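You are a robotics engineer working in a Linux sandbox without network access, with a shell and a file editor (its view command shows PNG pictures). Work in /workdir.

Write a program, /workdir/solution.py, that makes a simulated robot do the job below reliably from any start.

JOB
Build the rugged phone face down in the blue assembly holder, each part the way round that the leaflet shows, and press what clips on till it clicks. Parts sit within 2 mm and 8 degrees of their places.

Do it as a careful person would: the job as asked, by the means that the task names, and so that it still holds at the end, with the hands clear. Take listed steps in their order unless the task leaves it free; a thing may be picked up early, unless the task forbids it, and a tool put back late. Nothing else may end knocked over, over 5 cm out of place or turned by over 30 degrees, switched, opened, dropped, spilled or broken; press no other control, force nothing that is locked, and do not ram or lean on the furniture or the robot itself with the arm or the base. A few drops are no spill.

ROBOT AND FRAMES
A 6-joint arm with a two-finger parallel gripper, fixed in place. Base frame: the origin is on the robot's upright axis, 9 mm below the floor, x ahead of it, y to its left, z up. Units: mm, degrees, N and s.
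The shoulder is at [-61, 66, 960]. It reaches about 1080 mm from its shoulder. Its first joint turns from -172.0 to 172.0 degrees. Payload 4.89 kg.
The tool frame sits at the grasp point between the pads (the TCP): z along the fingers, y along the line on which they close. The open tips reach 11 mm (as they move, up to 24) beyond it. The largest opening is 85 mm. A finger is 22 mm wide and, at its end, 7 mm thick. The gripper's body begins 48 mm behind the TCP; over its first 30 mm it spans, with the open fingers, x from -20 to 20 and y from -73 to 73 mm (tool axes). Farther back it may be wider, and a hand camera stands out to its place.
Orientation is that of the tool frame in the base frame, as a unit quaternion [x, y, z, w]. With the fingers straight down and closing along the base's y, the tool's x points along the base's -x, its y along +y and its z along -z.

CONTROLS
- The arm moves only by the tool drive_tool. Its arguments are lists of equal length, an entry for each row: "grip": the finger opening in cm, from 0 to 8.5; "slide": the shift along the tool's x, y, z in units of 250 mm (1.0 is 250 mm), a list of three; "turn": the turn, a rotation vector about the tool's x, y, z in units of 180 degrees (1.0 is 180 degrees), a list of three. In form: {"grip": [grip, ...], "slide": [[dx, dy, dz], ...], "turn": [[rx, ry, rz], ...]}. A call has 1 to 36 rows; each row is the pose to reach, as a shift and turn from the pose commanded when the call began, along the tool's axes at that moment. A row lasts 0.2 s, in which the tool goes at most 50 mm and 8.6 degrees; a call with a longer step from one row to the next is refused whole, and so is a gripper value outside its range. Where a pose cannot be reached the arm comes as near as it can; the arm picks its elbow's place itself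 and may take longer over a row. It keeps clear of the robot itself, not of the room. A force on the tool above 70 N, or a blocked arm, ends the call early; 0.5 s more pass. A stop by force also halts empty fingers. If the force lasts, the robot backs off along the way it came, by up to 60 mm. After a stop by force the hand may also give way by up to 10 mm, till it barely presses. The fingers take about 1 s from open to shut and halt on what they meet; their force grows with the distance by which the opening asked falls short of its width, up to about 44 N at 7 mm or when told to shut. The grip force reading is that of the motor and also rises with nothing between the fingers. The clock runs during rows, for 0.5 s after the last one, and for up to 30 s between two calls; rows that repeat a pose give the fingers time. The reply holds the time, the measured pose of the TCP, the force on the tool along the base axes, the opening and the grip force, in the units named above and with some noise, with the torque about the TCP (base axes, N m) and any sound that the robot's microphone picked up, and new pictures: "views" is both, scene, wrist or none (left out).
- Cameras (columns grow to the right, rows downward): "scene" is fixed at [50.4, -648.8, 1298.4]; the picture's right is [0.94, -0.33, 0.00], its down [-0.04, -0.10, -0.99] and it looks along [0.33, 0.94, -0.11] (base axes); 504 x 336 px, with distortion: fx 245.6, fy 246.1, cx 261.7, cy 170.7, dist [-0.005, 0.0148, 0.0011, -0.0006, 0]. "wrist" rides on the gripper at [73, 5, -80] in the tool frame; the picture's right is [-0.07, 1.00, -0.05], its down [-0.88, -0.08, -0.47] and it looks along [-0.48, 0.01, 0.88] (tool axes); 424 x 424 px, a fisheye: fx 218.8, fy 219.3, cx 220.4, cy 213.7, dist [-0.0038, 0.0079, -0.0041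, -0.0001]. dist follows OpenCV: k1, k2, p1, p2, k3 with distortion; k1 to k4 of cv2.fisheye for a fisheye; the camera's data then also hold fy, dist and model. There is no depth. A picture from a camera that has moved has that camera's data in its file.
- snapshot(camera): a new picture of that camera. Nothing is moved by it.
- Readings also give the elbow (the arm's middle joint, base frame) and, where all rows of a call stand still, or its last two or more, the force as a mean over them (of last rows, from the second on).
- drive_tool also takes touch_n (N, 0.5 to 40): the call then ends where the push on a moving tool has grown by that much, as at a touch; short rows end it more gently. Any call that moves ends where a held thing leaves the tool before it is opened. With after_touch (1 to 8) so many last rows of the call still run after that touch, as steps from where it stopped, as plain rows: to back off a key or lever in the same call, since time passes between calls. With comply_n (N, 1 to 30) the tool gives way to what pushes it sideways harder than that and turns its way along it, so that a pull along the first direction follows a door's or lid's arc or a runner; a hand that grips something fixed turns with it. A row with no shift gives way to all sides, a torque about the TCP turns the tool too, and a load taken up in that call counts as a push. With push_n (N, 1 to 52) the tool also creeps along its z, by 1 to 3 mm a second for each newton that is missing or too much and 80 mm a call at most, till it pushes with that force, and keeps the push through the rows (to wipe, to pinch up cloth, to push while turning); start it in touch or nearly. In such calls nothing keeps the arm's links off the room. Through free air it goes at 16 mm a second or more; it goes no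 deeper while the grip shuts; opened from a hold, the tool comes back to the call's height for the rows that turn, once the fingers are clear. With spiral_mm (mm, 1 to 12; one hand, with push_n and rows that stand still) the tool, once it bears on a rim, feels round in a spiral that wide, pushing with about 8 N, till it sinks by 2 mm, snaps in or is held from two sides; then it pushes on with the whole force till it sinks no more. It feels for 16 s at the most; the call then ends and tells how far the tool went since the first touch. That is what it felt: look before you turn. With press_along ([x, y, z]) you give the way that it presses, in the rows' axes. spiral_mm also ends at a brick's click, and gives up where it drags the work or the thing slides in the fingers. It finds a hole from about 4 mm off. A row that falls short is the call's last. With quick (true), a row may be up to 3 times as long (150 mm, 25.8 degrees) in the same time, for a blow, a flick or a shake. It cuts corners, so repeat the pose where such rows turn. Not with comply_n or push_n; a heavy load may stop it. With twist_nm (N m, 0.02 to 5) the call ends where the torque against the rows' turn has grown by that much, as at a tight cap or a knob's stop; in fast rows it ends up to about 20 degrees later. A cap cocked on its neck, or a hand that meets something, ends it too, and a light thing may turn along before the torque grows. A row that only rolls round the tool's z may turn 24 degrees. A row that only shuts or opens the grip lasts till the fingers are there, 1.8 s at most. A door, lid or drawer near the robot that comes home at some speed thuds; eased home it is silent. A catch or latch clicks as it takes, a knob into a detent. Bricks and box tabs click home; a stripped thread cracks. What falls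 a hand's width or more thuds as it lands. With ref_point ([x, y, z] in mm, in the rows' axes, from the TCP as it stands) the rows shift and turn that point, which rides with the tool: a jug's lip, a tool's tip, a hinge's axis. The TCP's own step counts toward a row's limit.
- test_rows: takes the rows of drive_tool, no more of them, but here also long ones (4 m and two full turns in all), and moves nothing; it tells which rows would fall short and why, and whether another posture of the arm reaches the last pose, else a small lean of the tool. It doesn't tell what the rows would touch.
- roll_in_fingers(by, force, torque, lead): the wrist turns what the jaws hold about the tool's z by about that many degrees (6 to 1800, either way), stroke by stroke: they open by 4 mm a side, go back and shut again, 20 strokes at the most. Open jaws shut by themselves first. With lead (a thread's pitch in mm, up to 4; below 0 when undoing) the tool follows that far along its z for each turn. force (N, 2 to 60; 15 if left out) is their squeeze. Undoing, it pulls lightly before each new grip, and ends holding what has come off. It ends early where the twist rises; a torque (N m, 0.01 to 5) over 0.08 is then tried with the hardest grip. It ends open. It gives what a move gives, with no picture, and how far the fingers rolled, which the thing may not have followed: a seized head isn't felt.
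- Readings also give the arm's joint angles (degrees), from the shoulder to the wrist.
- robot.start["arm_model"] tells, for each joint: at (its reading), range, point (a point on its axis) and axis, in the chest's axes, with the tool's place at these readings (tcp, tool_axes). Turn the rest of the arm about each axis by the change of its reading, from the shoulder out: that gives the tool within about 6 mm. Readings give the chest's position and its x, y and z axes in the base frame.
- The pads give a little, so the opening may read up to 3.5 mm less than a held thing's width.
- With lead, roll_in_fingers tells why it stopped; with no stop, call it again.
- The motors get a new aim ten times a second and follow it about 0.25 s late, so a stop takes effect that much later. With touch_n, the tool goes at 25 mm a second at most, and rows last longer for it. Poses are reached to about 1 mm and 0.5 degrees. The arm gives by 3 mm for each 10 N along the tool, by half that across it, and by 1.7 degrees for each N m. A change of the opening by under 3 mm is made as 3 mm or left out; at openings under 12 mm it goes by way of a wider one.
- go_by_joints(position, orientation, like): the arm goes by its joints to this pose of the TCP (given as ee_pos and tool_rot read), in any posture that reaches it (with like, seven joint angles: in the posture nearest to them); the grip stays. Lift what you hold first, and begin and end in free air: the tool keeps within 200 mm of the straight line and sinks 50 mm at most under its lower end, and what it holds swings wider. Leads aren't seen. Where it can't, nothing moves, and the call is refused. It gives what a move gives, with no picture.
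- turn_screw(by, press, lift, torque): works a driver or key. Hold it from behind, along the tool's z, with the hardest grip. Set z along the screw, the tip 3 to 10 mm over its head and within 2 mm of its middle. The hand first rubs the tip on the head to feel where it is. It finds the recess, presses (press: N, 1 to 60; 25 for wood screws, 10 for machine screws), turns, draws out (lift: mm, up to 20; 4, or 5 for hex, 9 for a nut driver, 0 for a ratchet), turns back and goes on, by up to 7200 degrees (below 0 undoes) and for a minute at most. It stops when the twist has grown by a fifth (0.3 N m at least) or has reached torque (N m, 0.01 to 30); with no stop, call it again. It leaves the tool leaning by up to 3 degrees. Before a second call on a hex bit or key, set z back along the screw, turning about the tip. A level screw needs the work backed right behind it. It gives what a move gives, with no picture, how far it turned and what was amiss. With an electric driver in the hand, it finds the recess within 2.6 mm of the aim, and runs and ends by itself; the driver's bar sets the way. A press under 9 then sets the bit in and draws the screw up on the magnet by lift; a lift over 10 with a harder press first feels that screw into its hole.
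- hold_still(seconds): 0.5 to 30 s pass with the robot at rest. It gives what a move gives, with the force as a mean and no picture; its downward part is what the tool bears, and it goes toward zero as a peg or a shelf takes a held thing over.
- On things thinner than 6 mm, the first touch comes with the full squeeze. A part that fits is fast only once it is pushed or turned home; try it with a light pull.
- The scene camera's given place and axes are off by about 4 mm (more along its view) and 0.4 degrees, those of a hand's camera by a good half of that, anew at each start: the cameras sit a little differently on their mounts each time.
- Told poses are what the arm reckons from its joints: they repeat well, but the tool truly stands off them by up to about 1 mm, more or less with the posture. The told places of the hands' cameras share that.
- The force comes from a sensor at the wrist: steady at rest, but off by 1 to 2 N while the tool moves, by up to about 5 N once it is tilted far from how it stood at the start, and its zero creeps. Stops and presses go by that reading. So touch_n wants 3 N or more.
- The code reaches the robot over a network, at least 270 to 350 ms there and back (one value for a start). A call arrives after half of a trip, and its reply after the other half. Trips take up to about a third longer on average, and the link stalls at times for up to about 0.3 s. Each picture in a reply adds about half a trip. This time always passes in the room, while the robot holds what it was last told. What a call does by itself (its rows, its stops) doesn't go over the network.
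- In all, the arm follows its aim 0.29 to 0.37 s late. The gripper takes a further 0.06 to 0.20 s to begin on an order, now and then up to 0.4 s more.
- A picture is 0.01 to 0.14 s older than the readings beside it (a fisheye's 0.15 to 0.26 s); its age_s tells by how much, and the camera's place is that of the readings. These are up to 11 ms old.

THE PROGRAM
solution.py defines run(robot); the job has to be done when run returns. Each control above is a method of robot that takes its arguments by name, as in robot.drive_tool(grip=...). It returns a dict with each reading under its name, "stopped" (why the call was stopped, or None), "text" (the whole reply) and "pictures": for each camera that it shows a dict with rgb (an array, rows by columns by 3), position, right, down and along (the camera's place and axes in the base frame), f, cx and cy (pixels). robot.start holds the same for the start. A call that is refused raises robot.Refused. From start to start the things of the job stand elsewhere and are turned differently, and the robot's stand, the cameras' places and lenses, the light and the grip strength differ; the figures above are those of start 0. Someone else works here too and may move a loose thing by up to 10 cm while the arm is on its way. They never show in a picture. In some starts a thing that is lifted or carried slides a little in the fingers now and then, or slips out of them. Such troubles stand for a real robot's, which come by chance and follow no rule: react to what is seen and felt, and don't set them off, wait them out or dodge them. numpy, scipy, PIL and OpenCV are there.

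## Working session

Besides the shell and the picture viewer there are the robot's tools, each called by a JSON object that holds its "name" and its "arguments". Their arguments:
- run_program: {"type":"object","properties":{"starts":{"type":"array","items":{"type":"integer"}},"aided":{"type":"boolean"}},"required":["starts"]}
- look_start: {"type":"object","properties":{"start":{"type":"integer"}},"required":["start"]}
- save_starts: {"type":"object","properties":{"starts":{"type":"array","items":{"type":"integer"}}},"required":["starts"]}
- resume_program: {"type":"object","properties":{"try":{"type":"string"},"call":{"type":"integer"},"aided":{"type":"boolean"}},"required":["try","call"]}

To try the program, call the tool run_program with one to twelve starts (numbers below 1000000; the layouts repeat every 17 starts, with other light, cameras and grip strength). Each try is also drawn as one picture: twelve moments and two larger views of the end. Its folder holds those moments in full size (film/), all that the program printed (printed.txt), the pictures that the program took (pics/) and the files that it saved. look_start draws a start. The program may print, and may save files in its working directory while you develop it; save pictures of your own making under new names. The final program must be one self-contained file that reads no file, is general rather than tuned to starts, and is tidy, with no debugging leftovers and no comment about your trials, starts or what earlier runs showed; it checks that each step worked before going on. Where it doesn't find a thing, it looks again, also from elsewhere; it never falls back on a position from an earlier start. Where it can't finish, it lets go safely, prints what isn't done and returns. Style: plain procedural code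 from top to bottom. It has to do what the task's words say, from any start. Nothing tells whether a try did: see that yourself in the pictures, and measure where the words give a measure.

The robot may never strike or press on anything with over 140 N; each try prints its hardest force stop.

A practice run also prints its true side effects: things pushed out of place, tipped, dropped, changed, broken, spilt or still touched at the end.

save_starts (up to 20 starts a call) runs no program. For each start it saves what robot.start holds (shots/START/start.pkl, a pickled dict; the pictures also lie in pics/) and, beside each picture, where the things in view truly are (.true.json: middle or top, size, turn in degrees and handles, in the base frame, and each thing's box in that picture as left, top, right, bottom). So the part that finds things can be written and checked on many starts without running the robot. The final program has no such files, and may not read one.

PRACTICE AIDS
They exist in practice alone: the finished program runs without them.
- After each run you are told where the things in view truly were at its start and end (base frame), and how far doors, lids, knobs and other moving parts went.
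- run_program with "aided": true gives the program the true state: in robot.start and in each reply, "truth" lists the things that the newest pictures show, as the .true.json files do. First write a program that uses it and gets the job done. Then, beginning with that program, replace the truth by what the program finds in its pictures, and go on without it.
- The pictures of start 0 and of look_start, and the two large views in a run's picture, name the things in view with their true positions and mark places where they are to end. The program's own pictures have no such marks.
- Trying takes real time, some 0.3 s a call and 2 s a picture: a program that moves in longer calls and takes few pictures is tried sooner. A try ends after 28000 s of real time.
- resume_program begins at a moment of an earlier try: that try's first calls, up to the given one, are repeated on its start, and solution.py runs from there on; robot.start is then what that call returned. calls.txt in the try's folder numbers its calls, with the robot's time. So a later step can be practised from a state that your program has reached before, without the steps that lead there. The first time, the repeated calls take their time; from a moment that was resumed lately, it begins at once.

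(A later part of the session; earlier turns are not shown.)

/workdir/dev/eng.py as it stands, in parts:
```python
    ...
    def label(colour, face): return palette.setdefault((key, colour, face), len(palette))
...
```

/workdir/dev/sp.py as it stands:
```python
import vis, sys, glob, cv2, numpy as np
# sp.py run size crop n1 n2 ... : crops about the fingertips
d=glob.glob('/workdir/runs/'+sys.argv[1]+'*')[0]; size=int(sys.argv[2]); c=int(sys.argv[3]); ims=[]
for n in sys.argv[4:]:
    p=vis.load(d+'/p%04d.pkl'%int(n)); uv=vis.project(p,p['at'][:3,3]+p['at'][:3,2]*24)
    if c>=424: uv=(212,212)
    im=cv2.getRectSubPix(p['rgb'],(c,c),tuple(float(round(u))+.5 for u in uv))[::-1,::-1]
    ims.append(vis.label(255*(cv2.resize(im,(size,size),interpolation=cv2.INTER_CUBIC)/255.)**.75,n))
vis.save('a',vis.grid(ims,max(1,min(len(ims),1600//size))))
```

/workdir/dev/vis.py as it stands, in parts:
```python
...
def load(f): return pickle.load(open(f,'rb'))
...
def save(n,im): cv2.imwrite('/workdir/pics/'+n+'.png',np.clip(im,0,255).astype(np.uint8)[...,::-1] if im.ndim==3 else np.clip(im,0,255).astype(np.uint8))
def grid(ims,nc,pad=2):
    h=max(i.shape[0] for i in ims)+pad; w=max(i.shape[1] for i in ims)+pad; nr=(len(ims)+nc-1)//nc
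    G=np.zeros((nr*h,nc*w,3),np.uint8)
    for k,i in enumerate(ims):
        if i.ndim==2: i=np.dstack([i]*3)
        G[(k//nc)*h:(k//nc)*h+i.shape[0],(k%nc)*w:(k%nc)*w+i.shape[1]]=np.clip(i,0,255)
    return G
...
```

```bash
cd /workdir; grep '^#' runs/018*/log.txt | tr -s ' ' | tr -d ,
```

```text
# probe 516 [652. 492.5 782.5] [0.2 0. 1.2] 0.0 None [[652.0 494.0 756.0] [14.0 67.0 5.0] -90.0 0 [753.0 758.0]]
# probe 518 [652.1 492.3 780.8] [0.5 0.7 0.9] 0.0 None [[652.0 494.0 756.0] [14.0 67.0 5.0] -90.0 2 [753.0 758.0]]
# probe 520 [652.1 492.4 777.5] [0.1 0. 0.6] 0.0 None [[652.0 494.0 756.0] [14.0 67.0 5.0] -90.0 12 [753.0 759.0]]
# up 522 [651.9 492.2 793.1] [0.2 0.3 0.5] 0.0 None [[652.0 494.0 756.0] [14.0 67.0 5.0] -90.0 1 [753.0 758.0]]
# probe 525 [682.3 492.6 782.7] [0.3 0.1 0.4] 0.0 None [[652.0 494.0 756.0] [14.0 67.0 5.0] -90.0 1 [753.0 758.0]]
# probe 527 [682.3 492.6 781.5] [0. 0.5 2.5] 0.0 None [[652.0 494.0 756.0] [14.0 67.0 5.0] -90.0 0 [753.0 758.0]]
# probe 529 [682.2 492.6 781.5] [0.6 0.3 0.8] 0.0 None [[652.0 494.0 756.0] [14.0 67.0 5.0] -90.0 0 [753.0 758.0]]
# up 531 [682.2 492.7 792.4] [0.4 0.6 0.6] 0.0 None [[652.0 494.0 756.0] [14.0 67.0 5.0] -90.0 0 [753.0 758.0]]
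# settled 2 [ 0.09 0.52 -0.24]
# grip 537 [651.7 492.8 778.1] [0.17 0.31 0.32] 7.3 None [[652.0 495.0 756.0] [14.0 67.0 5.0] -90.0 1 [753.0 758.0]]
# hover 540 [588.4 380.7 789.1] [0.26 0.36 0.63] 7.3 None [[589.0 383.0 765.0] [14.0 67.0 5.0] -85.0 5 [762.0 769.0]]
# held [0.09 0.62 0. ] [-0. 0. -1.87] [0.87]
# parent [-0.8 0.98 0. ] [0. 0. 0.01] [0.82]
# settled 9 [-0.32 0.13 -0.3 ]
# settled 551 [588.3 381.3 788.1] [0. 0.7 0.3] 7.3 None [[591.0 383.0 766.0] [14.0 67.0 5.0] -83.0 1 [763.0 769.0]]
# touch 553 [588.1 381.1 786.5] [-0.3 0.2 1.2] 7.3 None [[591.0 383.0 765.0] [14.0 67.0 5.0] -83.0 3 [762.0 767.0]]
# open 555 [588.2 381.1 786.5] [-0.2 0.26 1.25] 12.1 None [[591.0 383.0 764.0] [14.0 67.0 5.0] -83.0 4 [760.0 767.0]]
# up 557 [587.8 380.9 801.4] [0.2 0. 0.7] 12.1 None [[591.0 383.0 764.0] [14.0 67.0 5.0] -83.0 4 [760.0 767.0]]
# top 561 [619.6 383.6 789.3] [ 0. -0.1 1.7] 0.0 None [[591.0 383.0 763.0] [14.0 67.0 5.0] -83.0 2 [760.0 766.0]]
# 10 563 [619.9 384. 787.7] [-1.63 -0.65 8.68] 0.0 snap [[592.0 383.0 764.0] [14.0 67.0 5.0] -83.0 3 [759.0 769.0]]
# 20 565 [620.3 384.1 787.5] [-4.9 -2.36 19.17] 0.0 None [[592.0 384.0 764.0] [14.0 67.0 5.0] -83.0 3 [759.0 768.0]]
# 30 567 [620.6 384. 787.4] [-5.74 -4.13 28.97] 0.0 None [[593.0 384.0 764.0] [14.0 67.0 5.0] -83.0 3 [759.0 770.0]]
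# up 569 [619.5 384.3 793.1] [-0.1 -0.3 1.1] 0.0 None [[592.0 384.0 763.0] [14.0 67.0 5.0] -83.0 0 [760.0 765.0]]
# top 573 [558.2 382. 786.4] [-0.2 0.6 0.7] 0.0 None [[592.0 384.0 763.0] [14.0 67.0 5.0] -83.0 0 [760.0 765.0]]
# 10 575 [558.5 382.3 786.1] [-0.51 0.33 9.8 ] 0.0 None [[592.0 384.0 763.0] [14.0 67.0 5.0] -83.0 1 [760.0 766.0]]
# 20 577 [559. 382.6 785.9] [-0.86 0.35 19.47] 0.0 None [[593.0 385.0 764.0] [14.0 67.0 5.0] -83.0 4 [760.0 769.0]]
# 30 579 [559.4 382.6 785.7] [-1.78 -0.28 29.18] 0.0 None [[593.0 385.0 765.0] [14.0 67.0 5.0] -84.0 4 [760.0 769.0]]
# up 581 [558.1 381.6 793.8] [0.1 0.5 0.2] 0.0 None [[591.0 383.0 763.0] [14.0 67.0 5.0] -84.0 0 [760.0 765.0]]
```

```bash
cd /workdir/dev; python3 sp.py 018 400 120 520 540 553 557 563 569 579 581; python3 -c "
import vis,glob
last=None
for f in sorted(glob.glob('/workdir/runs/017_start14/p0[45]*.pkl'))[:24]+sorted(glob.glob('/workdir/runs/018_start14/p0*.pkl')):
    p=vis.load(f); t=[(t['centre'],t['yaw'],t['tilt']) for t in p['truth'] if 'logic' in t['name']]
    if t and t!=last: print(f[-21:],t); last=t
"
```

```text
017_start14/p0451.pkl [([630.0, 384.0, 758.0], -84.0, 0)]
017_start14/p0461.pkl [([631.0, 384.0, 758.0], -85.0, 0)]
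017_start14/p0472.pkl [([630.0, 383.0, 758.0], -85.0, 0)]
017_start14/p0497.pkl [([630.0, 384.0, 758.0], -84.0, 0)]
017_start14/p0511.pkl [([631.0, 385.0, 758.0], -85.0, 0)]
017_start14/p0536.pkl [([631.0, 384.0, 758.0], -85.0, 0)]
017_start14/p0560.pkl [([630.0, 384.0, 758.0], -85.0, 0)]
018_start14/p0516.pkl [([631.0, 385.0, 758.0], -85.0, 0)]
018_start14/p0551.pkl [([633.0, 387.0, 760.0], -85.0, 0)]
018_start14/p0555.pkl [([633.0, 387.0, 760.0], -84.0, 0)]
018_start14/p0561.pkl [([633.0, 387.0, 760.0], -84.0, 4)]
018_start14/p0563.pkl [([633.0, 387.0, 760.0], -85.0, 4)]
018_start14/p0565.pkl [([634.0, 387.0, 760.0], -85.0, 3)]
018_start14/p0567.pkl [([634.0, 388.0, 760.0], -85.0, 4)]
018_start14/p0569.pkl [([633.0, 387.0, 760.0], -85.0, 0)]
018_start14/p0575.pkl [([634.0, 387.0, 761.0], -85.0, 1)]
018_start14/p0577.pkl [([634.0, 387.0, 762.0], -85.0, 4)]
018_start14/p0579.pkl [([634.0, 387.0, 762.0], -86.0, 4)]
018_start14/p0581.pkl [([633.0, 386.0, 760.0], -85.0, 0)]
```

View /workdir/pics/a.png

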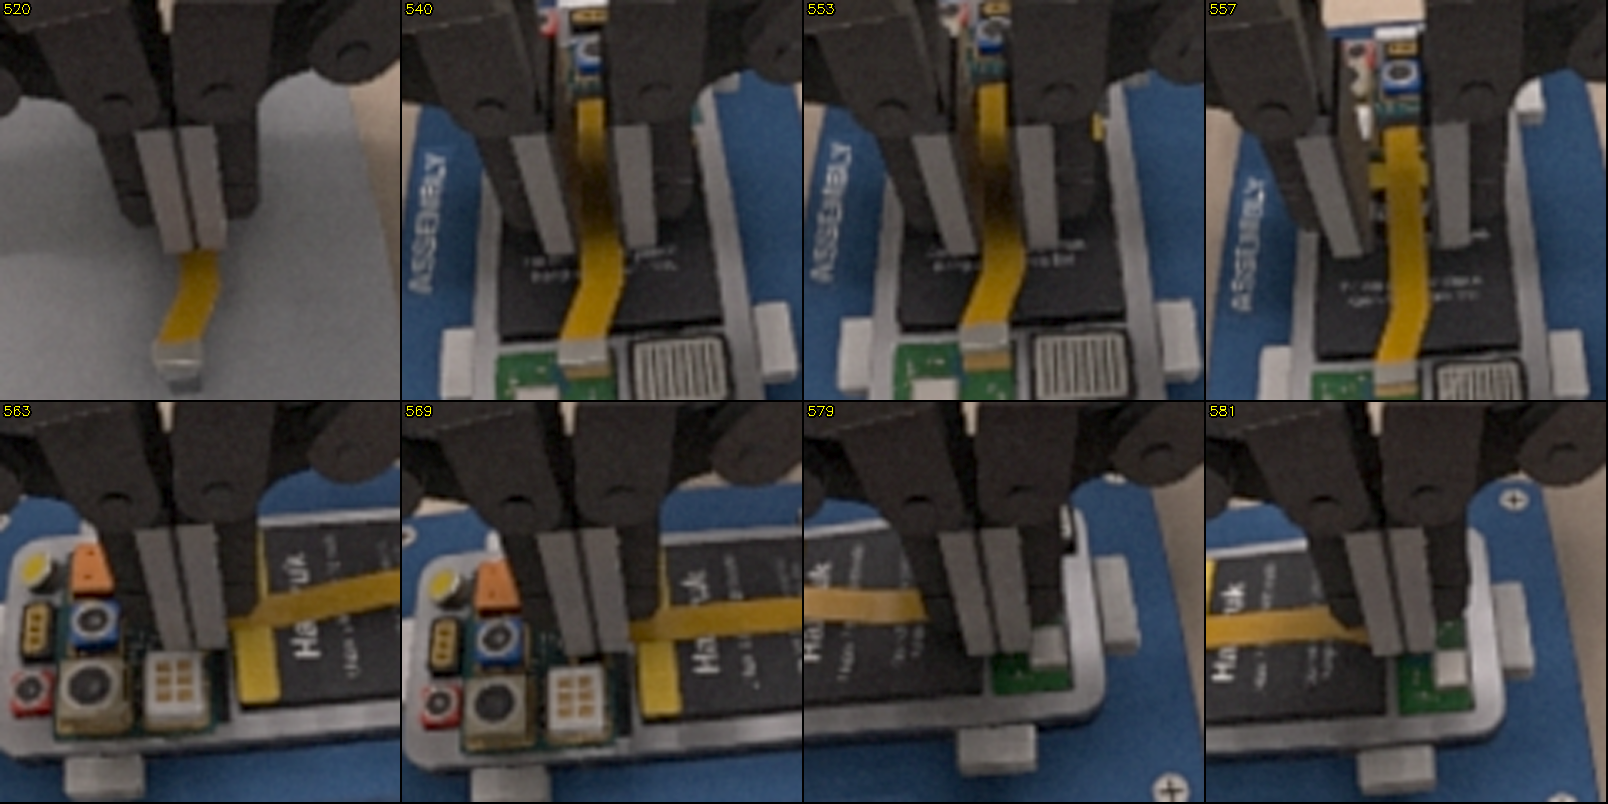

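```bash
cd /workdir
cd dev; ls ../shots | tr '\n' ' '; python3 - <<'E'
import glob, json, numpy as np, cv2, vis
ims=[]
for k in range(17):
    T={}
    for f in glob.glob('/workdir/shots/%d/pics/*.true.json'%k)+glob.glob('/workdir/shots/%d/pics/*.true.json'%(k+17)):
        d=json.load(open(f)); d=d if isinstance(d,list) else d.get('things',d)
        for t in d: T[t['name']+str(np.round(np.array(t['centre'][:2])/20))*('bump' in t['name'])]=t
    for f in glob.glob('/workdir/runs/00[378]_start%d/*.pkl'%k):
        p=vis.load(f)
        for t in (p.get('truth') or []): T[t['name']+str(np.round(np.array(t['centre'][:2])/20))*('bump' in t['name'])]=t
    im=np.full((260,400,3),255,np.uint8)
    px=lambda P:np.round(np.stack([(850-P[:,1])/3,(1100-P[:,0])/3],1)).astype(np.int32)
    z0=min(t['foot_top_z'][0] for t in T.values())
    for n,t in T.items():
        w,h=t['size'][:2]
        if t['tilt']>60: h=t['size'][2]
        P=np.array([(-w,-h),(w,-h),(w,h),(-w,h)])/2@vis.rz(t['yaw'])[:2,:2].T+t['centre'][:2]; H=t['foot_top_z'][1]-z0
        cv2.polylines(im,[px(P)],True,(255,0,0) if H>60 else (255,150,0) if H>25 else (0,0,0))
        if 25<H<200: cv2.putText(im,'%d'%H,tuple(int(a) for a in px(P).mean(0)-(8,-4)),0,.33,(0,0,255))
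    cv2.circle(im,(283,347),305,(0,160,0)); ims.append(vis.label(im,str(k)))
vis.save('a',vis.grid(ims,4))
E
```

```text
0 1 10 11 12 13 14 15 16 2 3 4 5 6 7 8 9 
```

View /workdir/pics/a.png

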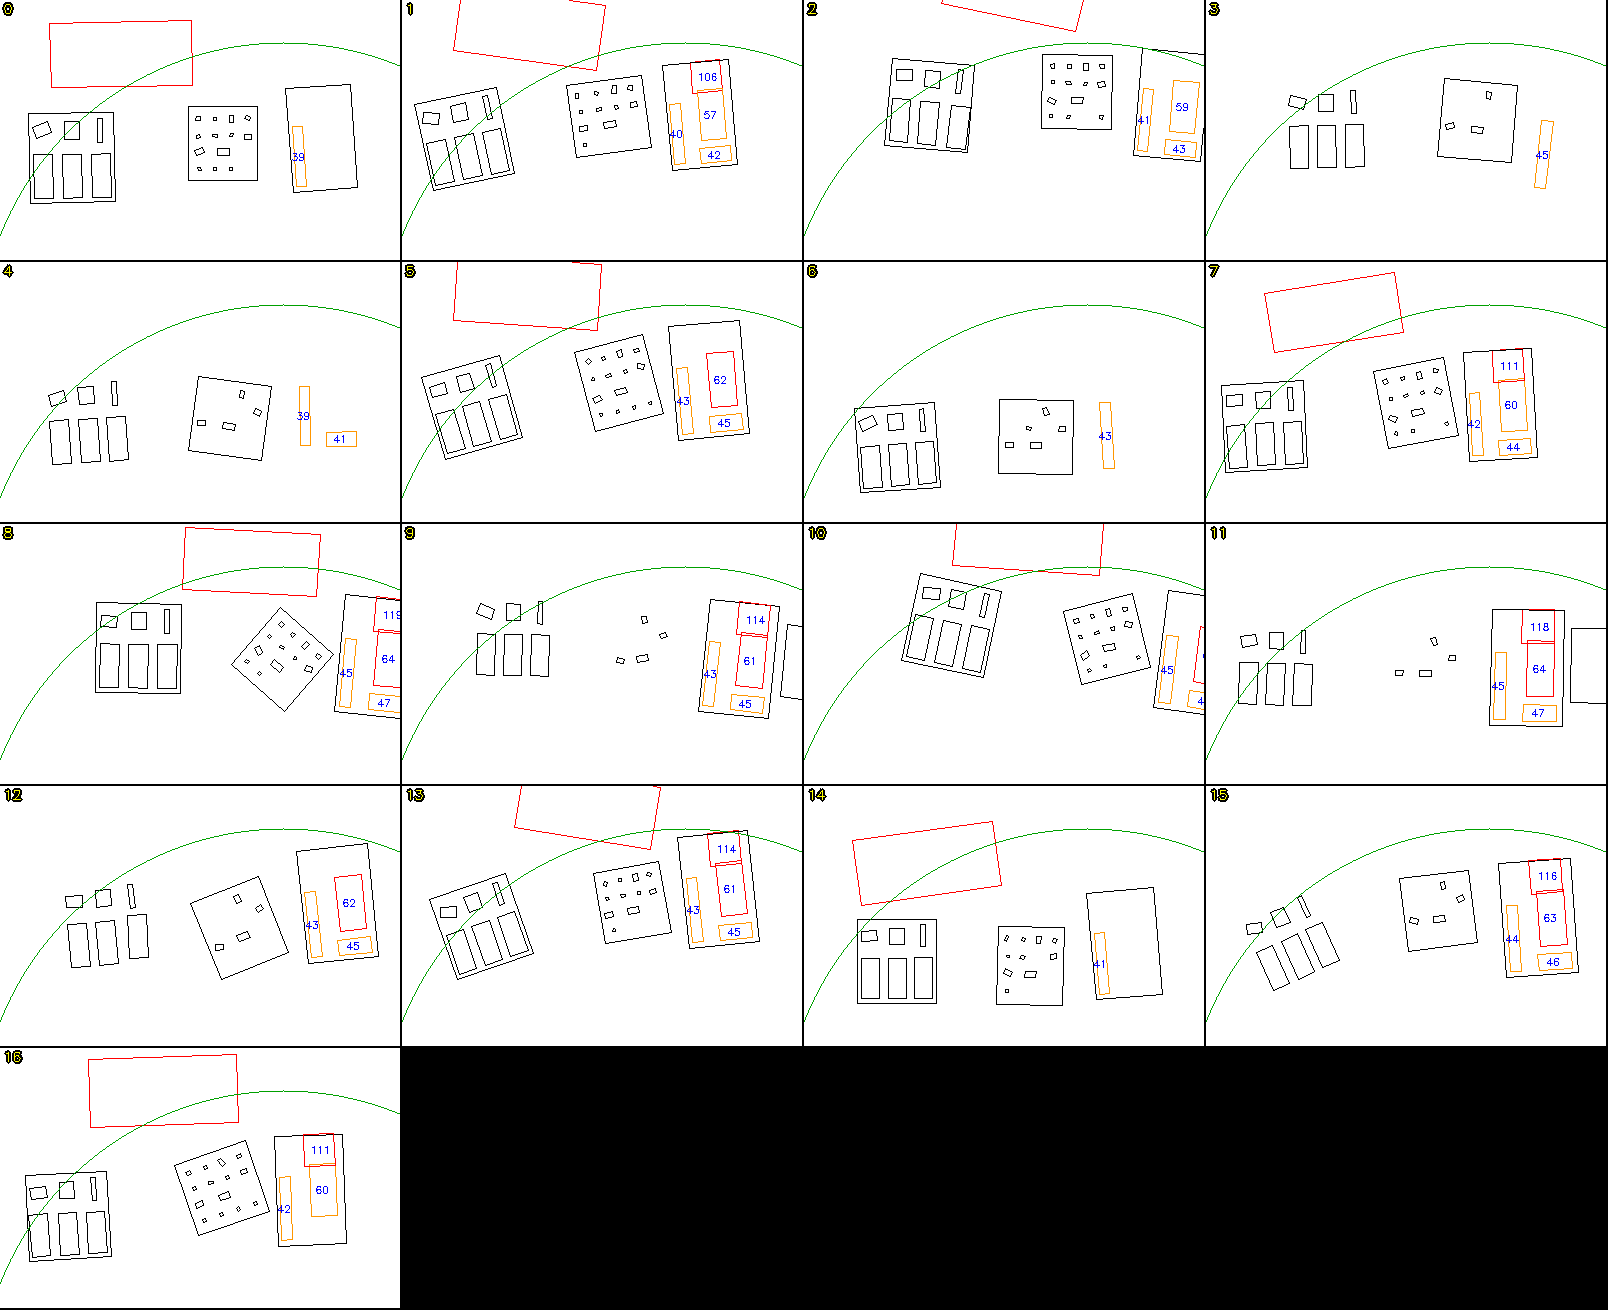

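```bash
cd /workdir
ls runs/008_start10 | tr '\n' ' '; cd dev; python3 -c "
import vis,glob,os,numpy as np
ims=[]
for k in (10,16):
  for f in sorted(glob.glob('/workdir/runs/008_start%d/over*.pkl'%k))[:3]+sorted(glob.glob('/workdir/runs/008_start%d/mid*.pkl'%k))[:3]:
    p=vis.load(f); ims.append(vis.label(p['rgb'][::-1,::-1],os.path.basename(f)+str(np.round(p['position']))))
print(p.keys())
vis.save('a',vis.grid(ims,4))"
```

```text
cal0.pkl cal1.pkl cal2.pkl cal3.pkl cal4.pkl cal5.pkl cal6.pkl calls.txt close0.pkl close1.pkl close2.pkl close3.pkl close4.pkl close5.pkl close6.pkl close7.pkl close8.pkl film film.png mid_big.pkl mid_holder.pkl mid_small.pkl over330.pkl over50.pkl over600.pkl pics printed.txt solution.py dict_keys(['position', 'right', 'down', 'along', 'f', 'cx', 'cy', 'fy', 'dist', 'model', 'age_s', 'rgb', 'truth', 'p', 'R', 'gap'])
```

View /workdir/pics/a.png

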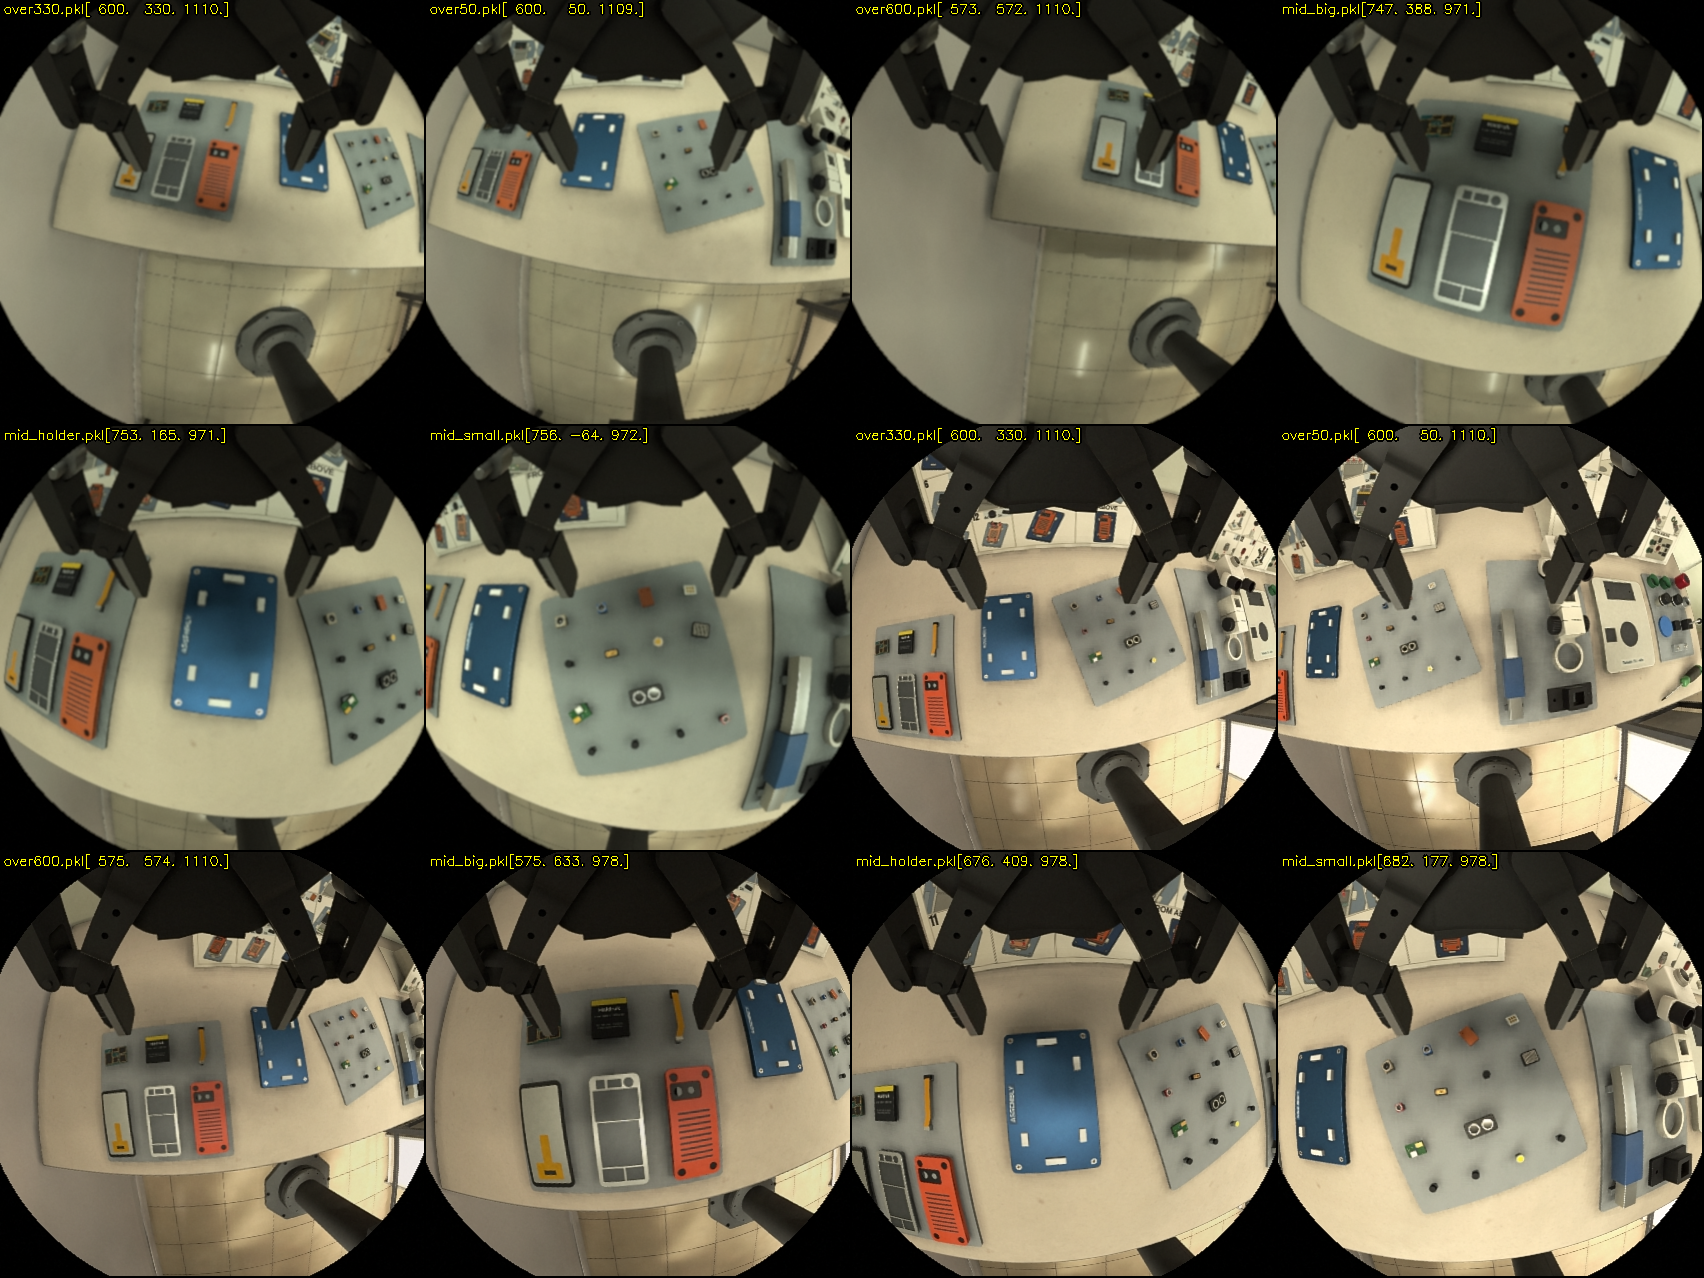

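```bash
cd /workdir; ls dev; wc -l dev/*.py
```

```text
arm.py
base.py
bundle.py
collect1.py
eng.py
exp1.py
exp2.py
exp3.py
exp4.py
hook.py
leaf.py
lg.sh
mk.sh
models.py
models0.py
o.txt
sh.sh
shapes.txt
showfit.py
shp.py
sp.py
state0.pk
state1.pk
state10.pk
state13.pk
state14.pk
state16.pk
state18.pk
state2.pk
state31.pk
state5.pk
state7.pk
state8.pk
t1.py
t2.py
vis.py
   69 dev/arm.py
   27 dev/base.py
   82 dev/bundle.py
   91 dev/collect1.py
  153 dev/eng.py
  104 dev/exp1.py
   23 dev/exp2.py
   88 dev/exp3.py
   29 dev/exp4.py
   24 dev/hook.py
   24 dev/leaf.py
   44 dev/models.py
   23 dev/models0.py
   12 dev/showfit.py
   11 dev/shp.py
    9 dev/sp.py
   19 dev/t1.py
   11 dev/t2.py
   35 dev/vis.py
  878 total
```

```bash
cd /workdir/dev; cat eng.py
```

```text
import numpy as np, cv2
from scipy.spatial.transform import Rotation as Rot

CAM = {'fix': np.eye(4), 'mount': None, 'blur': 0.9, 'gamma': 1.0}

def pose(p=(0, 0, 0), yaw=0.0, R=None):
    T = np.eye(4); T[:3, 3] = p
    T[:3, :3] = Rot.from_euler('z', yaw, degrees=True).as_matrix() if R is None else R
    return T
def twist(d): return pose(d[:3], R=Rot.from_rotvec(d[3:6]).as_matrix())
def inv(T): return np.linalg.inv(T)
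def apply(T, P): return np.asarray(P, float) @ T[:3, :3].T + T[:3, 3]
def yaw_of(T): return np.degrees(np.arctan2(T[1, 0] - T[0, 1], T[0, 0] + T[1, 1]))
def tip_reach(gap): return np.interp(gap, (0, 10, 20, 30, 40, 50, 60, 70, 78, 85), (24.1, 24.4, 24.35, 23.8, 22.8, 21.2, 19.1, 16.4, 13.7, 11.0))

def view(pic, gap):
    R = np.stack([pic['right'], pic['down'], pic['along']], 1)
    told = pose(pic['position'], R=Rot.from_matrix(R).as_matrix())
    return dict(told=told, rgb=(255 * (pic['rgb'] / 255.) ** CAM['gamma']).astype(np.float32), f=np.array([pic['f'], pic['fy']]), c=np.array([pic['cx'], pic['cy']]), k=pic['dist'], gap=gap)
def eye(v): return v['told'] @ CAM['fix']
def hand(v): return v['told'] @ inv(CAM['mount'])
def pixels(v, P):
    r = np.hypot(P[..., 0], P[..., 1]) + 1e-9; t = np.arctan2(r, P[..., 2]); k = v['k']; t2 = t * t
    return v['c'] + v['f'] * P[..., :2] * (t * (1 + t2 * (k[0] + t2 * (k[1] + t2 * (k[2] + t2 * k[3])))) / r)[..., None]
def rays(v, uv):
    q = (uv - v['c']) / v['f']; td = np.linalg.norm(q, axis=-1) + 1e-9; t = td; k = v['k']
    for _ in range(4):
        t2 = t * t; t = td / (1 + t2 * (k[0] + t2 * (k[1] + t2 * (k[2] + t2 * k[3]))))
    return np.concatenate([q * (np.sin(t) / td)[..., None], np.cos(t)[..., None]], -1)

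from functools import lru_cache
@lru_cache(maxsize=4096)
def outline(x, y, w, h, r, skew=0.0):
    r = max(0.01, min(r, w / 2, h / 2)); pts = []
    for k, (sx, sy) in enumerate(((1, 1), (-1, 1), (-1, -1), (1, -1))):
        a = (k + np.linspace(0, 1, 7 if r > 1.2 else 3)) * np.pi / 2
        pts += list(np.stack([sx * (w / 2 - r) + r * np.cos(a), sy * (h / 2 - r) + r * np.sin(a)], 1))
    out = np.concatenate([np.linspace(a, b, int(np.ceil(np.linalg.norm(b - a) / 6 - 1e-6)), endpoint=False) for a, b in zip(pts, pts[1:] + pts[:1])])
    out[:, 0] += skew * out[:, 1]
    return out + (x, y)

def paint(canvas, to_px, layers, at, palette, key):
    """at: the camera's place in the body's own axes; to_px maps body points to the canvas."""
    def label(colour, face): return palette.setdefault((key, colour, face), len(palette))
    def px(xy, z): return np.round(16 * np.clip(to_px(np.column_stack([xy, np.full(len(xy), z)])), -2e4, 2e4)).astype(np.int32)
    for colour, x, y, w, h, r, z0, z1, *skew in layers:
        xy = outline(x, y, w, h, r, *skew)
        if z1 < z0:
            cv2.fillPoly(canvas, [px(xy, z0)], label(colour, 3), shift=4)
            q = xy + (at[:2] - xy) * (z0 - z1) / (at[2] - z1) - (x, y)
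            r = min(r, w / 2, h / 2); core = np.clip(q, (r - w / 2, r - h / 2), (w / 2 - r, h / 2 - r)); d = q - core
            q = core + d * np.minimum(1, r / (np.linalg.norm(d, axis=1, keepdims=True) + 1e-9))
            cv2.fillPoly(canvas, [px(q + (x, y), z0)], label(colour, 0), shift=4)
            continue
        top = px(xy, z1)
        if z1 > z0:
            foot = px(xy, z0); e = np.roll(xy, -1, 0) - xy
            seen = e[:, 1] * (at[0] - xy[:, 0]) - e[:, 0] * (at[1] - xy[:, 1]) > 0
            quads = np.stack([top, np.roll(top, -1, 0), np.roll(foot, -1, 0), foot], 1)
            for face, which in ((1, abs(e[:, 0]) > abs(e[:, 1])), (2, abs(e[:, 0]) <= abs(e[:, 1]))):
                if (seen & which).any(): cv2.fillPoly(canvas, quads[seen & which], label(colour, face), shift=4)
        cv2.fillPoly(canvas, [top], label(colour, 0), shift=4)

def open_pixels(v):
    """Pixels that show neither the gripper nor the lens's rim."""
    m = np.zeros(v['rgb'].shape[:2], np.uint8); n = m.shape[0]
    cv2.circle(m, (n // 2, n // 2), int(0.51 * n), 1, -1)
    T = inv(CAM['mount'] @ CAM['fix']); g = v['gap'] / 2; tip = tip_reach(v['gap'])
    for s in (-1, 1):
        for x, y0, y1, z0, z1 in ((12, g - 0.4, g + 9, tip - 38, tip + 0.8), (15, g + 5, g + 20, tip - 60, tip - 20), (21, g - 5, g + 42, tip - 62, tip - 37), (22, 0, 80, -70, -30)):
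            P = np.array([(a, s * b, c) for a in (-x, x) for b in np.linspace(y0, y1, 4) for c in np.linspace(z0, z1, 4)])
            cv2.fillConvexPoly(m, cv2.convexHull(np.round(16 * pixels(v, apply(T, P))).astype(np.int32)), 0, shift=4)
    return m

def blur(a, s): return cv2.GaussianBlur(a, (0, 0), s).reshape(a.shape)

def window(v, layers, T, scale, margin=4):
    C = inv(eye(v)) @ T
    P = np.concatenate([np.column_stack([outline(*l[1:6], *l[8:]), np.full(len(outline(*l[1:6], *l[8:])), z)]) for l in layers for z in l[6:8]])
    uv = pixels(v, apply(C, P * scale)); n = v['rgb'].shape[0]
    lo = np.clip(np.floor(uv.min(0)).astype(int) - margin - 3, 0, n); hi = np.clip(np.ceil(uv.max(0)).astype(int) + margin + 4, 0, n)
    if (hi - lo).min() < 8: return None
    m = np.zeros((hi - lo)[::-1], np.uint8); cv2.fillConvexPoly(m, cv2.convexHull(np.round(uv - lo).astype(np.int32)), 1)
    m = cv2.dilate(m, cv2.getStructuringElement(cv2.MORPH_ELLIPSE, (2 * margin + 1,) * 2))
    if 'open' not in v: v['open'] = open_pixels(v)
    m = m * v['open'][lo[1]:hi[1], lo[0]:hi[0]]
    return (lo, hi, m.astype(np.float32)) if m.sum() > 40 else None

def cover(v, bodies, scale, lo, hi):
    w, h = hi - lo; ss = 8 if w * h < 9000 else 4
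    canvas = np.zeros((h * ss, w * ss), np.uint8); palette = {(None, 'back', 0): 0}
    for key, (layers, T) in enumerate(bodies):
        C = inv(eye(v)) @ T
        paint(canvas, lambda P: (pixels(v, apply(C, P * scale)) - lo + 0.5) * ss - 0.5, layers, inv(C)[:3, 3] / scale, palette, key)
    cell = (np.arange(h * ss) // ss * w)[:, None] + np.arange(w * ss) // ss
    M = np.bincount((cell * len(palette) + canvas).ravel(), minlength=w * h * len(palette)).reshape(h, w, -1).astype(np.float32) / ss ** 2
    used = M.sum((0, 1)) > 0
    return blur(np.ascontiguousarray(M[..., used]), CAM['blur']), [k for k, u in zip(palette, used) if u]

def detail(a, m):
    m = m[..., None]
    return blur(a * m, 0.6) / (blur(m, 0.6) + 1e-6) - blur(a * m, 3.0) / (blur(m, 3.0) + 1e-6)

def compare(v, bodies, scale, win, colours):
    lo, hi, m = win; on = m > 0
    M, keys = cover(v, bodies, scale, lo, hi)
    I = v['rgb'][lo[1]:hi[1], lo[0]:hi[0]]
    A = detail(M, m)[on]; b = detail(I, m)[on]
    usual = np.array([colours[k[1]] for k in keys], np.float32) * np.array([[(1, .8, .8, 1.2)[k[2]]] for k in keys], np.float32)
    usual = usual * I[on].mean(0) / (M[on] @ usual).mean(0)
    w = np.ones(len(b), np.float32); gain = np.ones((len(b), 1), np.float32); sums = np.zeros(m.shape + (2,), np.float32)
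    for _ in range(3):
        Ag = A * gain; Aw = Ag * w[:, None]
        c = usual + np.linalg.solve(Aw.T @ Ag + 0.05 * np.eye(len(keys)), Aw.T @ (b - Ag @ usual))
        p = A @ c
        sums[on] = np.stack([(p * b).sum(1), (p * p).sum(1)], 1); local = blur(sums, 7)[on] + 0.15 * sums[on][:, 1].mean() + 1e-6
        gain = np.clip(local[:, :1] / local[:, 1:], 0.4, 1.8)
        r = b - gain * p; e = (r * r).sum(1); s2 = 6 * np.median(e) + 0.15 * (b * b).sum(1).mean()
        w = 1 / (1 + e / s2)
    return dict(model=(M @ c).astype(np.float32), r=r, w=w, b=b, s2=s2, I=I, c=dict(zip(keys, c)), M=M, gain=gain)

def normal_equations(v, bodies, i, scale, colours, margin=4):
    """Unknowns: the body's shift and turn in its own axes, its scale, and the camera's shift and turn."""
    layers, T = bodies[i]
    win = window(v, layers, T, scale, margin)
    if win is None: return None
    lo, hi, m = win; on = m > 0
    q = compare(v, bodies, scale, win, colours)
    C = inv(eye(v)) @ T; R = C[:3, :3]; B = inv(C)
    uv = np.stack(np.meshgrid(np.arange(lo[0], hi[0]), np.arange(lo[1], hi[1])), -1)
    d = rays(v, uv); z = max(l[7] for l in layers) * scale - 1
    P = d * np.clip((z - B[2, 3]) / np.minimum(d @ B[2, :3], -1e-3), 20, 900)[..., None]
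    base = pixels(v, P); D = np.stack([(pixels(v, P + 0.01 * e) - base) / 0.01 for e in np.eye(3)], -1)
    gy, gx = np.gradient(q['model'], axis=(0, 1))
    G = -(gx[..., None] * D[..., None, 0, :] + gy[..., None] * D[..., None, 1, :])
    G = detail(G.reshape(m.shape + (9,)).astype(np.float32), m)[on].reshape(-1, 3, 3) * q['gain'][..., None]
    P = P[on][:, None]; Q = apply(B, P); GB = G @ R
    J = np.concatenate([GB, np.cross(Q, GB), (GB * Q).sum(-1, keepdims=True), -G, -np.cross(P, G)], -1).reshape(-1, 13)
    w = np.repeat(q['w'], 3) / q['s2']
    q['H'] = (J * w[:, None]).T @ J; q['g'] = J.T @ (w * q['r'].ravel()); q['m'] = m
    q['score'] = 1 - (q['r'] ** 2).sum() / (q['b'] ** 2).sum()
    return q

def fit(views, bodies, i, scale, colours, free=(0, 1, 2, 5), rounds=12):
    bodies = list(bodies); free = list(free)
    for _ in range(rounds):
        qs = [q for q in (normal_equations(v, bodies, i, scale, colours) for v in views) if q]
        H = sum(q['H'] for q in qs); g = sum(q['g'] for q in qs); d = np.zeros(13)
        d[free] = np.linalg.solve(H[np.ix_(free, free)] + 1e-3 * np.eye(len(free)), g[free])
        bodies[i] = (bodies[i][0], bodies[i][1] @ twist(d[:6])); scale *= 1 + d[6]
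        CAM['fix'] = CAM['fix'] @ twist(d[7:])
        if abs(d * [1, 1, 1, 20, 20, 20, 50, 1, 1, 1, 100, 100, 100]).max() < 0.02: break
    return bodies[i][1], scale, qs
```

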